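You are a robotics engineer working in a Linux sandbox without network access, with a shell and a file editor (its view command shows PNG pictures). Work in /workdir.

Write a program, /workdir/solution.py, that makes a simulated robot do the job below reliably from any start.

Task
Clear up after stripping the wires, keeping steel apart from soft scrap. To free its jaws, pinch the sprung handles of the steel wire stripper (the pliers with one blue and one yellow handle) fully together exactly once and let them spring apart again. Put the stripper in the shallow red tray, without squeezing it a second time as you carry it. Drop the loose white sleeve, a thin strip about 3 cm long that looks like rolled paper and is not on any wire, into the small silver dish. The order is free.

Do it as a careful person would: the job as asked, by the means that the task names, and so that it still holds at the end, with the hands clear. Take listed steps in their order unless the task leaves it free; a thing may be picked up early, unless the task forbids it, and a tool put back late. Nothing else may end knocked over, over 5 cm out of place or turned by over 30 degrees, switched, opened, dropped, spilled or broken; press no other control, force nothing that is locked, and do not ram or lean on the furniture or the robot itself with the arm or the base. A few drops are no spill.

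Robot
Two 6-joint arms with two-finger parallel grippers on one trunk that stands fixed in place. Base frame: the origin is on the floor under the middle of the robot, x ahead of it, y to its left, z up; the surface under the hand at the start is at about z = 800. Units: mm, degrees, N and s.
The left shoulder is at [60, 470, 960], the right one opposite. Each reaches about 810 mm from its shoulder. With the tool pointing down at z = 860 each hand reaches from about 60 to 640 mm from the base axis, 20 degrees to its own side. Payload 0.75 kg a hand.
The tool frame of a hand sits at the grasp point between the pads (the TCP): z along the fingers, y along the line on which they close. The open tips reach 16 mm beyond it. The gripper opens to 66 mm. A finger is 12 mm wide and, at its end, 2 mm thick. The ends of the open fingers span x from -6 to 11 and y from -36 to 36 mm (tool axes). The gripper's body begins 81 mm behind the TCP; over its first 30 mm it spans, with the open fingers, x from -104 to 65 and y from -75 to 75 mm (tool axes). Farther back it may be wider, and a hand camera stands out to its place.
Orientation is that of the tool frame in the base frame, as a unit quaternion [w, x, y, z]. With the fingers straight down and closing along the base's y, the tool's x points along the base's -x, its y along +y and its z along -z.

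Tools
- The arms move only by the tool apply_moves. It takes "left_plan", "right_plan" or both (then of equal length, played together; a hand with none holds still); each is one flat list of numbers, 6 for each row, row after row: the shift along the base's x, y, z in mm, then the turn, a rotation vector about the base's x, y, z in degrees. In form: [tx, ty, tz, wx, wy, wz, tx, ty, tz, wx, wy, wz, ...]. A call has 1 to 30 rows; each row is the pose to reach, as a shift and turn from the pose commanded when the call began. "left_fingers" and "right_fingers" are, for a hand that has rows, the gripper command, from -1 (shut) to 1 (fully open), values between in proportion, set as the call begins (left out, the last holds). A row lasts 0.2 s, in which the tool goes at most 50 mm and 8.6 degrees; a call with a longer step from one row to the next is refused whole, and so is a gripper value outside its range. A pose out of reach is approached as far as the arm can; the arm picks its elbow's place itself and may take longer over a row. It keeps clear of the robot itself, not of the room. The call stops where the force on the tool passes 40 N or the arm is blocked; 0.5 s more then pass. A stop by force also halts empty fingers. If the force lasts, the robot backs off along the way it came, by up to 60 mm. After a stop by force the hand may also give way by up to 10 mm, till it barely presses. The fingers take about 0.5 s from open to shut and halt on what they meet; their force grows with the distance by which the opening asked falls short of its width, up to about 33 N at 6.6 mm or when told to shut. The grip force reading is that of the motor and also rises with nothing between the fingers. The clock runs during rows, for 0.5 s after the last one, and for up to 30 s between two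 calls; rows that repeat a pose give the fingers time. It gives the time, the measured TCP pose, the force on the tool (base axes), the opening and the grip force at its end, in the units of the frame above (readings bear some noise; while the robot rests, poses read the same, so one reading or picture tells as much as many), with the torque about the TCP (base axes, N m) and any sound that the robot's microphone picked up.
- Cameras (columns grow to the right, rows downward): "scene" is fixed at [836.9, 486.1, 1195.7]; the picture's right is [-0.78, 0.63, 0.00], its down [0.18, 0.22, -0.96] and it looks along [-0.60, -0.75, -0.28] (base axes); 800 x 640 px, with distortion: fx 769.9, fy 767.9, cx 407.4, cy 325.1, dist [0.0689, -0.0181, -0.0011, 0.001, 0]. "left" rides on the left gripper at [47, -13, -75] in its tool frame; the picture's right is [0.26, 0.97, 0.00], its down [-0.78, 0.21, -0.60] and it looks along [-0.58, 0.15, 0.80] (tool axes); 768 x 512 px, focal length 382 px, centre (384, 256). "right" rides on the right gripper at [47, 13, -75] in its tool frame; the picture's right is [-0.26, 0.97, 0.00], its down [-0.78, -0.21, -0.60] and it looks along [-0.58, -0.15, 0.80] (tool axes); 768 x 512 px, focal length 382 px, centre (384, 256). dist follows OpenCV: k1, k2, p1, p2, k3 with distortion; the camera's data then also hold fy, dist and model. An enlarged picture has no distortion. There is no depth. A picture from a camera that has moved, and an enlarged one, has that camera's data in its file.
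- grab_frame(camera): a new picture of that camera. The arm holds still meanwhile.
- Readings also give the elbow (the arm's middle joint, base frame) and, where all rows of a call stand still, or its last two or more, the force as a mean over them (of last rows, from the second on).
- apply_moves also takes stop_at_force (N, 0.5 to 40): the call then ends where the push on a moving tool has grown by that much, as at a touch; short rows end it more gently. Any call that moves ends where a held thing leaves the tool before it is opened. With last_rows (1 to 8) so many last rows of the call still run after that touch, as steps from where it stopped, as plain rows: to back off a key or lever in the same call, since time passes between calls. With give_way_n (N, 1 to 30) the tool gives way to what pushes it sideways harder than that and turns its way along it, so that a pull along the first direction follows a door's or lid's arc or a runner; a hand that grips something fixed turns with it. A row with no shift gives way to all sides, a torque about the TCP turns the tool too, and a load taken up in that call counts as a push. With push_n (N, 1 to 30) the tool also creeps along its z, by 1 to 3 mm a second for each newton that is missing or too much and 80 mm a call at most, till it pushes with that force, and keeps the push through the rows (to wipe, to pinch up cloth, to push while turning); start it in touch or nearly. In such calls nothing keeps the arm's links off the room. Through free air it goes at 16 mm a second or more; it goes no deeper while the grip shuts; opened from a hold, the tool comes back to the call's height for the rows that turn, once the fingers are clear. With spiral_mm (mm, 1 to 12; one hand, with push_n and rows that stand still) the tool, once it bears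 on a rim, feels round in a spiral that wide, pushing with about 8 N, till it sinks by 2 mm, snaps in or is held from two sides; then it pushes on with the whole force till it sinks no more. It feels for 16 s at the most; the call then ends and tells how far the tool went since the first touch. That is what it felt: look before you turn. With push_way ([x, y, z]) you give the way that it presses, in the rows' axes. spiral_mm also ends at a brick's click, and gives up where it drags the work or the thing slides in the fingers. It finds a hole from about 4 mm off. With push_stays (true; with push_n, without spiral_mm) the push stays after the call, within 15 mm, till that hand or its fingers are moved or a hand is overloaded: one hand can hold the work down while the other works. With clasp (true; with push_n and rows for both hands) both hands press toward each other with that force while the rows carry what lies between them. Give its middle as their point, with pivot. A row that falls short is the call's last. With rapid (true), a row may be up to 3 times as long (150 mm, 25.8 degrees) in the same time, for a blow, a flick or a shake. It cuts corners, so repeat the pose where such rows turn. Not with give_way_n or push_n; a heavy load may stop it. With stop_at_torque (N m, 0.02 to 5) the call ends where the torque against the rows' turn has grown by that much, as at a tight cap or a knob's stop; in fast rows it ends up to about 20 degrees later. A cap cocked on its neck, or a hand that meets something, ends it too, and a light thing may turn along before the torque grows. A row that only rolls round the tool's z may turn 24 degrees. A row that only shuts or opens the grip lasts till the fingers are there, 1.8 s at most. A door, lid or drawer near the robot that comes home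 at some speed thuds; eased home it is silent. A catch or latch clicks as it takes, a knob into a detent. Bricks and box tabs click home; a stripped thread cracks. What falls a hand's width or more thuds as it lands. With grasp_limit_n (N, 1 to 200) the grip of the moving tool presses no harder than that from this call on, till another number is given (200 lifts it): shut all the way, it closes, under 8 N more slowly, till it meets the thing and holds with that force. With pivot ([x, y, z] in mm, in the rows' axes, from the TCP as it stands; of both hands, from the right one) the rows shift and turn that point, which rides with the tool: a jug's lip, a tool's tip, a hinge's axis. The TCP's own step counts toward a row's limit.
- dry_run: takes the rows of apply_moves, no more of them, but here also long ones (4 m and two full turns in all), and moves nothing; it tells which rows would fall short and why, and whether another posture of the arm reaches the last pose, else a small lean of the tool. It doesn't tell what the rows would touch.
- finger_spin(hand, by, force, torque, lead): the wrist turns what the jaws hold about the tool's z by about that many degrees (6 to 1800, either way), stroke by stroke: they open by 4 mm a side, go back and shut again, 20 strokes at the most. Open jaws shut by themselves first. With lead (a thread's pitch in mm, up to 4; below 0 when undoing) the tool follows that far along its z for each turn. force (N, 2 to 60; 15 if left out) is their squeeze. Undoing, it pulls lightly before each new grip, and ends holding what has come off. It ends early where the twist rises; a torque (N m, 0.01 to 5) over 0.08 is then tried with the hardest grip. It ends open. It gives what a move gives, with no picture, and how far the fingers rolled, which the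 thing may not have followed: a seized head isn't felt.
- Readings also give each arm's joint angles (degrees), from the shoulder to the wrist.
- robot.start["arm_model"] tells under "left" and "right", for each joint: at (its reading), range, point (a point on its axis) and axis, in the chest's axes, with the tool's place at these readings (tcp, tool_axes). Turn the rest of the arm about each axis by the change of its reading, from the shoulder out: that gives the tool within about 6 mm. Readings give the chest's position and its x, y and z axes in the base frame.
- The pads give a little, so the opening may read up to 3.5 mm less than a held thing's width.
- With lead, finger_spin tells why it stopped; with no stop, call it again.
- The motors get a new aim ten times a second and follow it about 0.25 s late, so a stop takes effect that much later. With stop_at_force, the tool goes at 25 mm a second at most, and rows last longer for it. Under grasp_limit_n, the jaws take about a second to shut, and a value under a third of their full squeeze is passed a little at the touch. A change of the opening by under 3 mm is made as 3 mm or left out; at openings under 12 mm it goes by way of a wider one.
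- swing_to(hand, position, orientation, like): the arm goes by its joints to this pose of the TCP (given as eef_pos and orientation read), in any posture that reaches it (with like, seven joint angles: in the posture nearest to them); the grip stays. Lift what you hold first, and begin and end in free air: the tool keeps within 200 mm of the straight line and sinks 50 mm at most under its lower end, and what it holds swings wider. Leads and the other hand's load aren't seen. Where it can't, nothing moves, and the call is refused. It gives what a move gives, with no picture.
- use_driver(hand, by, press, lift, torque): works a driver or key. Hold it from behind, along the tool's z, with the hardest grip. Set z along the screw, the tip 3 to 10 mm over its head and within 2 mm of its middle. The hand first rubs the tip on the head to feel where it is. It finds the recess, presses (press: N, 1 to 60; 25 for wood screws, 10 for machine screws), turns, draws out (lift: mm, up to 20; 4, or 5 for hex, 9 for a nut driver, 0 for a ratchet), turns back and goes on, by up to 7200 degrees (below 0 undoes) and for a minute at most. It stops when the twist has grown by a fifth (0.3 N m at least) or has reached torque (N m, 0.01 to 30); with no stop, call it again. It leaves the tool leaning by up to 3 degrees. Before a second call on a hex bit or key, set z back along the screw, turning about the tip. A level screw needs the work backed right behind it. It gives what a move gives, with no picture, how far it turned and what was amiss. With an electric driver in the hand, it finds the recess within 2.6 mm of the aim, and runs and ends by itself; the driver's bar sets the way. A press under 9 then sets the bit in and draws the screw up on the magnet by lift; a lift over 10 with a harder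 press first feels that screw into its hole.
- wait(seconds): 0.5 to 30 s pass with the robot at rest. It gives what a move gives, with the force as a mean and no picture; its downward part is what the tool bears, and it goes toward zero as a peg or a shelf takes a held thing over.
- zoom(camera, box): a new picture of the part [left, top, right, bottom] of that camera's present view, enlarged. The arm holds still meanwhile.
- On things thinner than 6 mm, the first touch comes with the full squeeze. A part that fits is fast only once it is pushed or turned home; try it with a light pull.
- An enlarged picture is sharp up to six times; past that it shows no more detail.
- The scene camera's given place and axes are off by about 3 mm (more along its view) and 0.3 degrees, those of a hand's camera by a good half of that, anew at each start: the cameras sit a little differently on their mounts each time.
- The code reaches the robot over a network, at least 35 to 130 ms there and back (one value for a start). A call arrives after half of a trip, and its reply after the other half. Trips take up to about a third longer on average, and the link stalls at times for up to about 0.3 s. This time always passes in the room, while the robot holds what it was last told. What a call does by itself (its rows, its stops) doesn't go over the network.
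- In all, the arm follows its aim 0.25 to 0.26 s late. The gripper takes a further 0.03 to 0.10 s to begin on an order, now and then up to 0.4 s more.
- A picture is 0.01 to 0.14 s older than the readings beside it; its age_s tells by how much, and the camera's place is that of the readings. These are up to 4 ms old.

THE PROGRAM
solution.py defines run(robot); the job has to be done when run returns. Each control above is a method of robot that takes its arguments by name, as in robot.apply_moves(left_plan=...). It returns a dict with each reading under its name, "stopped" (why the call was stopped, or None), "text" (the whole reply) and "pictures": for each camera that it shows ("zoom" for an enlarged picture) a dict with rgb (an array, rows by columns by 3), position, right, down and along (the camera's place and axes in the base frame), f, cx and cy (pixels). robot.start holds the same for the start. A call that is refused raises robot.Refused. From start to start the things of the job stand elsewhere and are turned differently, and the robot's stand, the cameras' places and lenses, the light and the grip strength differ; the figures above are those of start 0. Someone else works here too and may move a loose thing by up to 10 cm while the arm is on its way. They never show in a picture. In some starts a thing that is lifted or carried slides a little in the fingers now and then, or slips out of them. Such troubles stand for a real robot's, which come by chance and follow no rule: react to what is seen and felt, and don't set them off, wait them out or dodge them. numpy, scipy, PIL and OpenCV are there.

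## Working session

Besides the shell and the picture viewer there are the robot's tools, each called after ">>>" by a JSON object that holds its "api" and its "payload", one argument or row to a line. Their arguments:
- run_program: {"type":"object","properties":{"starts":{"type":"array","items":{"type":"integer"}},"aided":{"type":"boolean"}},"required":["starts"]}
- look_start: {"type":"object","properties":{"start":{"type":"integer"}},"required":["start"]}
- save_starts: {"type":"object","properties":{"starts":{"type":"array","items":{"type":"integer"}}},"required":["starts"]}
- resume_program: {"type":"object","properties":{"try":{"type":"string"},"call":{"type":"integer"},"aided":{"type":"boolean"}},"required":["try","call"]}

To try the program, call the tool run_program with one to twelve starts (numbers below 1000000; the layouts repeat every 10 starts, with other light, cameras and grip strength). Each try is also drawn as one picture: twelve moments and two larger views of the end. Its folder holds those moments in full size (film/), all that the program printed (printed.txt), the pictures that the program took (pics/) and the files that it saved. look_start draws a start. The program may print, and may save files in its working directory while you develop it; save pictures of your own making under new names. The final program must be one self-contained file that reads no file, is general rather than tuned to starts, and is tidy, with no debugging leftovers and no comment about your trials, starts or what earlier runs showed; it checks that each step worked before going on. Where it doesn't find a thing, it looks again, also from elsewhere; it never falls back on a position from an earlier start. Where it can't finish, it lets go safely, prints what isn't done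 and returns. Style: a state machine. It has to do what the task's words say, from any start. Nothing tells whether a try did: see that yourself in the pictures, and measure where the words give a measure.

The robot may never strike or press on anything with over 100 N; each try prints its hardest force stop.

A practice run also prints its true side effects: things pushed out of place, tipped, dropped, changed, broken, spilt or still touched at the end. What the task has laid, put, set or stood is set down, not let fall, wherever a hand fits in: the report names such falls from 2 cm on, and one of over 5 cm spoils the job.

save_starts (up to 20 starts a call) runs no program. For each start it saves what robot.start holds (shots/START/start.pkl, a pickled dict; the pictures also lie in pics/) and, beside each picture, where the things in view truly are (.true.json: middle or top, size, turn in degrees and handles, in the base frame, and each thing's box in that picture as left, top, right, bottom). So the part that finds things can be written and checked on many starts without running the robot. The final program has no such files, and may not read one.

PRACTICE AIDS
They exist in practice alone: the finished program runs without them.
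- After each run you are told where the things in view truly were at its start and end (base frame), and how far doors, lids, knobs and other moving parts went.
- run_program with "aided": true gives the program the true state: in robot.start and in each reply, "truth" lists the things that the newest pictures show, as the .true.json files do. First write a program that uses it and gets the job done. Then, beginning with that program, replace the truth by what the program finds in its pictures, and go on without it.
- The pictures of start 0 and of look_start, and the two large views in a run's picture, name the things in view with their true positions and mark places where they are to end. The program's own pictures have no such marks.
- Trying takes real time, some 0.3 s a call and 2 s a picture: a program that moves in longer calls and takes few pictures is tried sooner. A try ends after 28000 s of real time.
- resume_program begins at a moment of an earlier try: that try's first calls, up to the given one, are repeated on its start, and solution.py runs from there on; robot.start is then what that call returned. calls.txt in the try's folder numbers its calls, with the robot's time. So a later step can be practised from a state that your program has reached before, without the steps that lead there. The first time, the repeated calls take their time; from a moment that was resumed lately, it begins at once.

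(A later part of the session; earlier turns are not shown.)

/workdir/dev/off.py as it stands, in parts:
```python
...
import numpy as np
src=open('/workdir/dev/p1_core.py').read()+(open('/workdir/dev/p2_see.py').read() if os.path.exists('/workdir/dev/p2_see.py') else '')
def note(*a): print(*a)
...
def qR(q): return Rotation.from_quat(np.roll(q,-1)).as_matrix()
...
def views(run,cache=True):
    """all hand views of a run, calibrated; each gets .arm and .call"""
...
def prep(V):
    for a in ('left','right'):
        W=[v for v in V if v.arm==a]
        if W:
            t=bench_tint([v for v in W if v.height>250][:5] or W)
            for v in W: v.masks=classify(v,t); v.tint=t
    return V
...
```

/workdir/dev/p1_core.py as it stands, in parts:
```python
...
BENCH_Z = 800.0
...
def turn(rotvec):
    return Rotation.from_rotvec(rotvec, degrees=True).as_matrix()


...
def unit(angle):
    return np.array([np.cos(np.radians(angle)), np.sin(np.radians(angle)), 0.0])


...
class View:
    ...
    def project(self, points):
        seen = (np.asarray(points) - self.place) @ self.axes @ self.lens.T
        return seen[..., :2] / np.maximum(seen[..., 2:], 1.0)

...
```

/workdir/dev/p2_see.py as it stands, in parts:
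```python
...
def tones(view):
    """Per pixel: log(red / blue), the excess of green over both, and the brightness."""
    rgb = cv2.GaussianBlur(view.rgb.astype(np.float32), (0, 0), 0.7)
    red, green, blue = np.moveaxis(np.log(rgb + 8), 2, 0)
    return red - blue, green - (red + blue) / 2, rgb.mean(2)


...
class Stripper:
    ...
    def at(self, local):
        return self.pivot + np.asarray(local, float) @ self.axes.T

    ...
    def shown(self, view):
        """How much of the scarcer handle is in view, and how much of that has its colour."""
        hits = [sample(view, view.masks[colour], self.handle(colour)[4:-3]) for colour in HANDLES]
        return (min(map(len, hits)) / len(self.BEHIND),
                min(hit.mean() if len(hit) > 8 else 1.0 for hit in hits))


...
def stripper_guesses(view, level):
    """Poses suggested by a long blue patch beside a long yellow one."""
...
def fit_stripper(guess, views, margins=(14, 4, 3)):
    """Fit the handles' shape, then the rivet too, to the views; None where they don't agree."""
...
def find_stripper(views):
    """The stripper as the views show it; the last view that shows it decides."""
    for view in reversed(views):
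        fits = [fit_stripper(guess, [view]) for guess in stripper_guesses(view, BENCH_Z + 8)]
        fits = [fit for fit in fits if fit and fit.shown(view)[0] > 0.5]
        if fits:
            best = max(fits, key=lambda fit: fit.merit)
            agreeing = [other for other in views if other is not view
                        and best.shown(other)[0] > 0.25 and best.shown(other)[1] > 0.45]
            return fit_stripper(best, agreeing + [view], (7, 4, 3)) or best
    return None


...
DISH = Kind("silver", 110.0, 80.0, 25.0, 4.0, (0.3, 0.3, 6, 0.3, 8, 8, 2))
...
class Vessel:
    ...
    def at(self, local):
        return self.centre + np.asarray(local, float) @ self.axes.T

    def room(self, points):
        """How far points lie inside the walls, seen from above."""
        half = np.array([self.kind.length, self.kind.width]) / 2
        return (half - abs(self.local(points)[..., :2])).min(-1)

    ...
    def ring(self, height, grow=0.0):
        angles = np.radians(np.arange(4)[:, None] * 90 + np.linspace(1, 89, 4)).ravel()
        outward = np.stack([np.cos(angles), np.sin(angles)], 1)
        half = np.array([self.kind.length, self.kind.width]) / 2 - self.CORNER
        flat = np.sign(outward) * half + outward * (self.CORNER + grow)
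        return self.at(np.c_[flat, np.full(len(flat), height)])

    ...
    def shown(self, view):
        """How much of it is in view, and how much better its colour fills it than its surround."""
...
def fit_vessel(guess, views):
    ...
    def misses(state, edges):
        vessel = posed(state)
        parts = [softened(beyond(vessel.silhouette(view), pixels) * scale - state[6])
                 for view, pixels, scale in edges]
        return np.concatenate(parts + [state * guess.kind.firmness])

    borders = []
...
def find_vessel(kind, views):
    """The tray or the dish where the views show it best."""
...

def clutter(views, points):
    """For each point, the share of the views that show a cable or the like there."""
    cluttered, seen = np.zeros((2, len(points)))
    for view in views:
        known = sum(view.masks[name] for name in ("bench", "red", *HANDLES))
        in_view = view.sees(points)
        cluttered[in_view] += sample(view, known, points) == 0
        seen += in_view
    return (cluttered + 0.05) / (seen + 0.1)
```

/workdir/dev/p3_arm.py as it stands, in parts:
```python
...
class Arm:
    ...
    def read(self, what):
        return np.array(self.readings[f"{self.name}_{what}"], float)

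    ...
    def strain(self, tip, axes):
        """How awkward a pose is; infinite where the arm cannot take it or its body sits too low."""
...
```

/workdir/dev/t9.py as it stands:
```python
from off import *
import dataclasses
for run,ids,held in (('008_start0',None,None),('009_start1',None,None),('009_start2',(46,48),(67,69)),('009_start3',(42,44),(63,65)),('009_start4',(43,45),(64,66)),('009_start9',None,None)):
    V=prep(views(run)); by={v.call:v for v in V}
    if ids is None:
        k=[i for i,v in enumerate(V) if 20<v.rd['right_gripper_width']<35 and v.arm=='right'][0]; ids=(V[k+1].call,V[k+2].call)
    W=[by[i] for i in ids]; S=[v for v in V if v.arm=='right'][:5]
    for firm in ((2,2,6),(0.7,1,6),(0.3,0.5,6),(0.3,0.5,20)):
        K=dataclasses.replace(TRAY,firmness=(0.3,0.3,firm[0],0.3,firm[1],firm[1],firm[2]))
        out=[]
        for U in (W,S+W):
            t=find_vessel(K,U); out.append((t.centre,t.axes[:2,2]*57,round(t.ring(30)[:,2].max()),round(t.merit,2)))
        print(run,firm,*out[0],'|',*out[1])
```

```bash
cd /workdir/dev; cat > t10.py <<'E'
from off import *
def ik(w,U,F):
    r=np.hypot(w[0],w[1]); d=np.linalg.norm(w)
    return np.degrees(np.arctan2(w[2],r)+np.arccos(np.clip((d*d+U*U-F*F)/(2*d*U),-1,1)))
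for run in sys.argv[1:]:
    L=pickle.load(open(f'/workdir/runs/{run}/log.pkl','rb')); rd=dict(L[0][2]); line=[]; acc=0
    for i,(n,kw,r) in enumerate(L[1:],1):
        if n!='apply_moves': continue
        a='left' if 'left_plan' in kw else 'right'; p=np.array(r[a+'_eef_pos']); rows=np.reshape(kw[a+'_plan'],(-1,6))
        P=np.array(L[0][2]['arm_model'][a]['point']); sh=P[1]+[0,0,960]; U=np.linalg.norm(P[3]-P[1]); Fo=np.linalg.norm(P[5]-P[3])
        if p[2]<865 and rows[-1,2]<=0 and np.linalg.norm(rows[-1,:2])<12:
            p0=np.array(rd[a+'_eef_pos']); R0=qR(rd[a+'_orientation']); w0=p0-200*R0[:,2]-sh; w1=p0+rows[-1,:3]-200*(turn(rows[-1,3:])@R0)[:,2]-sh
            cmd=ik(w0,U,Fo)-ik(w1,U,Fo); got=r[a+'_joint angles'][1]-rd[a+'_joint angles'][1]; d=p[2]-p0[2]
            line.append(f"z{p[2]-15:.0f}({rows[-1,2]:.0f}/{d:.0f}):{(cmd-got)*10:.1f}" if rows[-1,2]<0 else f"grip:{-got*10:.1f}")
        elif line: print(run[4:],a[0],i,' '.join(line)); line=[]
        rd.update(r)
E
python t10.py 008_start0 009_start1 009_start3 009_start4 009_start7 009_start9
```

```text
start0 r 39 z843(-8/-9):0.5 z838(-5/-5):-0.8 z833(-3/-4):-1.9 z832(-1/-2):-1.4 z812(-21/-20):1.6 z810(-1/-2):-1.8 grip:-0.0 grip:-1.0
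start0 r 60 z844(-7/-7):0.4 z840(-4/-4):-0.6 z836(-2/-3):-1.1 z835(-1/-1):0.5 z812(-24/-23):1.5 z809(-3/-3):-1.7 z805(-2/-4):-1.1 grip:-1.0
start0 r 75 z828(-24/-22):-0.3 z820(-9/-8):1.0 z816(-5/-5):1.1 z810(-3/-6):-1.7 z809(-2/-1):1.2 z809(-1/-0):1.1 z810(-1/0):1.1 grip:-2.0
start0 r 111 z850(-24/-21):1.8 z842(-7/-7):-0.8 z840(-4/-2):1.5 z838(-3/-2):2.2 z833(-2/-5):-3.3 z808(-24/-24):-1.5 z805(-4/-3):1.8 z805(-3/-1):2.2 z803(-3/-1):1.8 grip:-1.0
start0 r 127 z844(-24/-23):1.2 z831(-13/-13):1.0 z822(-8/-9):-1.8 z819(-4/-3):0.3 z816(-3/-3):0.0 z815(-2/-1):1.4 grip:-1.0
start1 r 40 z838(-24/-22):2.1 z832(-5/-6):-2.1 z830(-3/-2):0.8 z827(-3/-3):-0.3 z827(-1/-0):-0.3 z804(-24/-22):2.3 z802(-2/-2):0.6 grip:-1.0 grip:-0.0
start1 r 61 z844(-24/-24):0.3 z837(-8/-7):1.2 z833(-5/-5):-0.4 z831(-3/-1):2.2 z827(-2/-4):-2.1 z804(-24/-23):1.0 z803(-1/-1):1.3 grip:-0.0
start1 r 72 z825(-24/-23):-0.3 z815(-14/-10):3.2 z807(-9/-8):1.0 grip:-0.0
start1 r 97 z841(-24/-24):-0.6 z838(-6/-3):2.8 z834(-5/-4):1.1 z830(-3/-4):-2.1 z827(-2/-2):-1.2 z803(-24/-24):-0.0 z802(-4/-1):2.7 z802(-4/-0):4.3 grip:-0.0
start1 r 111 z835(-23/-27):-3.0 z825(-12/-10):1.2 z818(-7/-6):0.2 z815(-4/-4):0.5 z814(-3/-1):2.3 grip:-1.0
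start3 r 39 z841(-8/-9):-1.2 z838(-4/-3):1.5 z836(-3/-2):2.0 z834(-3/-2):0.4 z831(-2/-3):-0.9 z805(-24/-26):-3.1 grip:-0.0 grip:-1.0
start3 r 59 z846(-24/-23):2.0 z839(-7/-7):0.9 z834(-4/-6):-0.9 z832(-3/-1):2.7 z830(-3/-3):0.6 z808(-22/-22):1.2 grip:-1.0
start3 r 70 z833(-24/-23):0.6 z820(-15/-13):1.7 z816(-9/-4):2.4 grip:-4.0
start3 l 96 z843(-24/-22):1.3 z836(-7/-7):-0.9 z833(-4/-3):0.3 z830(-3/-3):-1.0 z828(-2/-2):-0.9 z805(-24/-22):1.8 z802(-5/-4):1.1 z801(-3/-0):4.1 grip:-1.0
start3 l 108 z842(-24/-23):-5.1 z826(-16/-16):0.8 z818(-9/-8):-0.2 z816(-5/-2):2.5 grip:-0.0
start4 r 40 z845(-24/-16):16.4 z836(-8/-9):-0.0 z832(-4/-4):1.1 z829(-3/-3):-0.1 z826(-3/-3):0.5 z802(-24/-24):-0.9 z802(-3/-0):3.5 z802(-2/-0):4.1 grip:-1.0 grip:5.0
start4 r 60 z843(-24/-24):1.4 z835(-8/-8):0.2 z829(-5/-5):-1.4 z827(-2/-3):0.2 z824(-2/-2):-0.7 z803(-22/-22):1.4 grip:-0.0
start4 r 71 z825(-24/-24):-3.0 z816(-13/-9):4.2 z810(-9/-6):2.5 grip:-2.0
start4 r 96 z846(-24/-23):-0.3 z836(-8/-10):-0.5 z832(-4/-4):-0.5 z830(-2/-2):-0.1 z828(-2/-2):0.9 z806(-24/-22):1.4 z802(-6/-3):2.6 z802(-4/0):4.8 grip:-0.0
start4 r 111 z835(-23/-24):0.7 z826(-12/-10):2.7 z816(-8/-9):-2.0 z813(-4/-3):0.4 z810(-2/-2):0.1 z808(-2/-2):0.8 grip:-1.0
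start7 r 38 z843(-9/-7):0.9 z839(-5/-5):0.4 z837(-3/-2):3.1 z833(-3/-4):-1.4 z807(-24/-26):-3.8 grip:-2.0 grip:-0.0
start7 r 55 z844(-24/-22):-0.1 z837(-6/-6):-2.8 z835(-3/-2):-2.0 z835(-3/-0):2.2 z834(-3/-2):1.2 z809(-24/-24):1.4 z806(-1/-3):-1.3 grip:-0.0
start7 r 69 z843(-24/-24):-1.8 z821(-24/-22):0.2 z807(-14/-14):-0.0 z801(-7/-6):1.8 z800(-5/-1):5.0 grip:1.0
start7 l 94 z848(-24/-9):15.9 z839(-9/-9):0.6 z832(-4/-6):-0.8 z828(-3/-5):-2.2 z807(-24/-20):2.2 z805(-2/-2):-0.2 z805(-2/-0):0.7 z805(-1/0):0.5 z805(-1/0):0.8 grip:-0.0
start7 l 107 z828(-24/-20):2.5 z819(-13/-9):3.8 z811(-9/-8):2.7 z810(-6/-2):1.3 grip:-0.0
start7 l 135 z846(-24/-23):1.4 z840(-8/-6):0.9 z835(-5/-5):0.2 z830(-3/-4):-1.1 z830(-2/-0):2.2 z830(-2/-1):0.9 z828(-1/-1):1.1 z803(-24/-26):-1.4 z802(-4/-1):2.9 z802(-3/0):3.4 grip:-1.0
start7 l 149 z850(-24/-23):5.9 z828(-18/-22):-3.6 z822(-8/-6):2.0 z814(-6/-7):-2.1 z812(-3/-2):0.7 z809(-3/-3):-2.3 grip:-0.0
start9 r 39 z842(-24/-23):0.8 z837(-7/-5):0.9 z833(-4/-4):1.1 z830(-3/-3):0.2 z827(-2/-4):-2.0 z808(-22/-19):3.3 z803(-2/-5):-3.0 grip:-1.0 grip:-0.0
start9 r 60 z843(-24/-24):-2.1 z837(-7/-6):-0.9 z835(-4/-2):3.1 z831(-3/-4):0.9 z828(-3/-3):-1.5 z807(-23/-21):3.5 z803(-2/-4):-2.2 grip:-0.0
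start9 r 73 z834(-24/-20):3.5 z816(-17/-18):-0.8 z810(-9/-6):4.3 z807(-7/-3):3.3 grip:-0.0
start9 l 101 z842(-24/-23):-0.5 z838(-6/-4):3.2 z833(-4/-6):-1.9 z832(-2/-1):1.9 z828(-2/-4):-2.1 z805(-24/-22):2.3 z801(-5/-4):0.8 z801(-3/0):3.4 z801(-3/0):2.4 grip:-2.0
start9 l 116 z829(-18/-22):-1.7 z820(-8/-9):-0.9 z816(-4/-4):0.6 z815(-3/-1):0.5 z813(-2/-2):0.3 z812(-2/-1):1.0 grip:-1.0
```

```bash
cd /workdir; python - <<'E'
import pickle,cv2,numpy as np
rows=[]
for s in (1,2,3,4,7,9):
    L=pickle.load(open(f'runs/009_start{s}/log.pkl','rb'))
    G=[r['pictures'][kw['camera']]['rgb'] for n,kw,r in L if n=='grab_frame'][-4:]
    rows.append(np.hstack([cv2.resize(g[40:300,234:534,::-1],(300,260)) for g in G]))
cv2.imwrite('v/a.png',np.hstack([np.vstack(rows[:3]),np.vstack(rows[3:])])[:, :])
im=cv2.imread('v/a.png'); cv2.imwrite('v/a.png',cv2.resize(im,None,fx=0.8,fy=0.8,interpolation=cv2.INTER_AREA))
E
```

```text
(no output)
```

View /workdir/v/a.png

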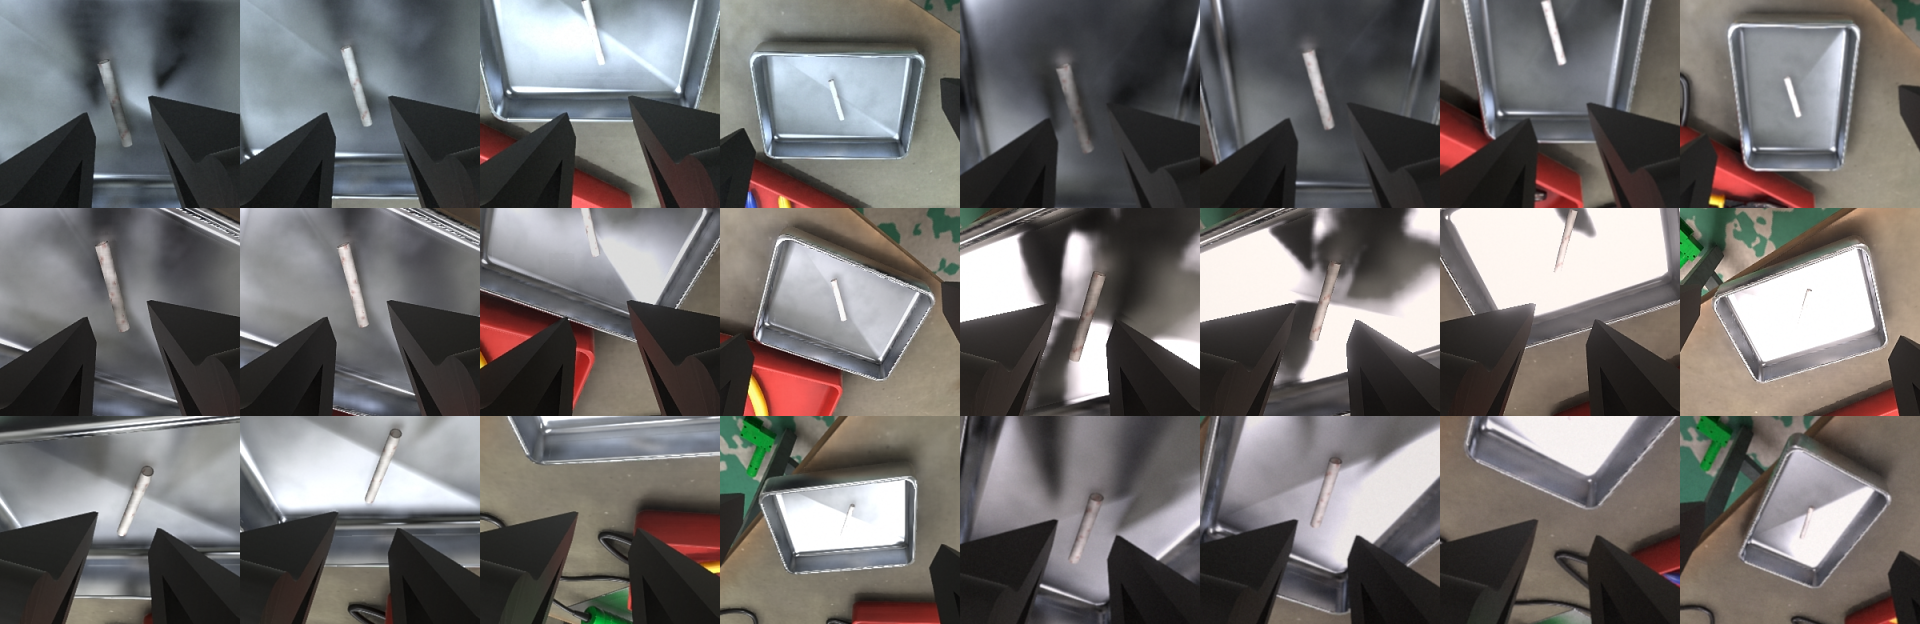

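```bash
cd /workdir/dev; python - <<'E'
def sub(f,a,b):
    s=open(f).read(); assert s.count(a)==1,(f,a,s.count(a)); open(f,'w').write(s.replace(a,b))
sub('p2_see.py','''def clutter(views, points):''','''def lies_in(dish, view):
    """Whether the sleeve shows on the dish's floor: a strip that is warmer or paler than the steel."""
    warm, _, light = tones(view)
    along, across = np.mgrid[-45:45.1:0.5, -45:45.1:0.5]
    best = np.zeros(2)
    for yaw in range(0, 180, 6):
        spots = dish.at([0, 0, 6]) + along[..., None] * unit(yaw) + across[..., None] * unit(yaw + 90)
        pixels = view.project(spots).astype(np.float32)
        floor = (cv2.remap(view.clear, pixels, None, cv2.INTER_NEAREST) > 0) & (dish.room(spots) > 10)
        floor = cv2.erode(floor.astype(np.uint8), np.ones((45, 21), np.uint8), borderValue=0)
        for i, (image, least) in enumerate(((warm, 0.03), (np.log(light + 8), 0.12))):
            strip = cv2.blur(cv2.remap(image, pixels, None, cv2.INTER_LINEAR), (5, 15))
            ridge = strip - np.maximum(np.roll(strip, 8, 1), np.roll(strip, -8, 1))
            thirds = np.minimum(ridge, np.minimum(np.roll(ridge, 15, 0), np.roll(ridge, -15, 0)))
            best[i] = max(best[i], (thirds * floor).max() / least)
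    return best


def clutter(views, points):''')
sub('p2_see.py','''    """The stripper as the views show it; the last view that shows it decides."""
    for view in reversed(views):
        fits = [fit_stripper(guess, [view]) for guess in stripper_guesses(view, BENCH_Z + 8)]
        fits = [fit for fit in fits if fit and fit.shown(view)[0] > 0.5]
        if fits:
            best = max(fits, key=lambda fit: fit.merit)
            agreeing = [other for other in views if other is not view
                        and best.shown(other)[0] > 0.25 and best.shown(other)[1] > 0.45]
            return fit_stripper(best, agreeing + [view], (7, 4, 3)) or best
    return None
''','''    """The stripper as the best view shows it, refined with the views that agree."""
    fits = [(fit, view) for view in views for guess in stripper_guesses(view, BENCH_Z + 8)
            if (fit := fit_stripper(guess, [view])) and fit.shown(view)[0] > 0.5]
    if not fits:
        return None
    best, view = max(fits, key=lambda pair: pair[0].merit + pair[0].shown(pair[1])[0] / 2)
    agreeing = [other for other in views if other is not view
                and best.shown(other)[0] > 0.25 and best.shown(other)[1] > 0.45]
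    return fit_stripper(best, agreeing + [view], (7, 4, 3)) or best
''')
sub('p2_see.py','''        return np.concatenate(parts + [state * guess.kind.firmness])
''','''        strain = state.copy()
        strain[2] = vessel.ring(0)[:, 2].min() - BENCH_Z      # its lowest corner rests on the bench
        return np.concatenate(parts + [strain * guess.kind.firmness])
''')
E
cat > t11.py <<'E'
from off import *
import time
for run in sys.argv[1:]:
    V=prep(views(run)); a=V[-1].arm; W=[v for v in V if v.arm==a]
    dish=find_vessel(DISH,[V[-1]]); t=time.time()
    print(run,'with',*[lies_in(dish,v) for v in V[-4:]],'without',*[lies_in(dish,v) for v in W[:-4] if dish.shown(v)[0]>0.7 and v.height<300][-5:], round(time.time()-t,1))
E
python t11.py 009_start{1,2,3,4,7,9}; python t9.py | grep "(2, 2, 6)"
```

```text
009_start1 with [3.6 1.4] [2.7 3.8] [2.9 0.5] [3.4 1.9] without [0.3 2.2] [1.4 0.3] [0.1 0.3] [0.1 0.1] [2.1 0.5] 1.7
009_start2 with [2.9 3.7] [2.2 4.3] [1.6 0.7] [1.5 2.4] without [0.1 2.2] [0.5 1. ] [0.1 0.4] [0.1 0.1] [0.3 0.2] 1.5
009_start3 with [2.4 1.1] [2.5 0.5] [0. 0.] [0.3 0.1] without [0.1 0. ] [0.1 0.1] [0.2 4.9] 1.0
009_start4 with [1.6 3.6] [1.2 5.5] [2.2 7.8] [1.8 4.7] without [0.1 0.7] [0.1 0.1] [0.1 0.1] [0.1 0.5] [0.1 0.3] 1.4
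009_start7 with [1.3 1.1] [2.9 0.8] [1.9 0.7] [0.4 0. ] without [0.6 0. ] [0. 0.] [0.1 0. ] [0. 0.] [1.  0.1] 1.4
009_start9 with [2.4 0.6] [2.9 0.5] [0. 0.] [0.7 0.6] without [0.1 0.1] [0.1 0.1] 0.8
008_start0 (2, 2, 6) [ 558.9 -117.7  799.9] [-0.2  0.3] 831 1.25 | [ 559.5 -117.5  799.3] [0.6 0.3] 830 1.22
009_start1 (2, 2, 6) [ 552.  -166.1  801.1] [-0.2  0.9] 832 1.25 | [ 552.8 -165.6  799.7] [0.2 0.5] 830 1.23
009_start2 (2, 2, 6) [540.  -76.1 802.4] [2.2 1.2] 837 1.19 | [538.1 -77.9 806.8] [3.7 3. ] 845 1.2
009_start3 (2, 2, 6) [ 527.6 -178.8  801.9] [-0.7  1.4] 834 1.2 | [ 527.9 -178.3  800.9] [-0.7  1.6] 833 1.2
009_start4 (2, 2, 6) [ 467.9 -119.5  802. ] [0.4 0.9] 834 1.2 | [ 484.6 -121.3  801.6] [2.9 0. ] 835 1.04
009_start9 (2, 2, 6) [611.  -65.4 801.8] [ 0.8 -0.2] 833 1.26 | [611.7 -64.6 800.9] [1.  0.4] 833 1.23
```

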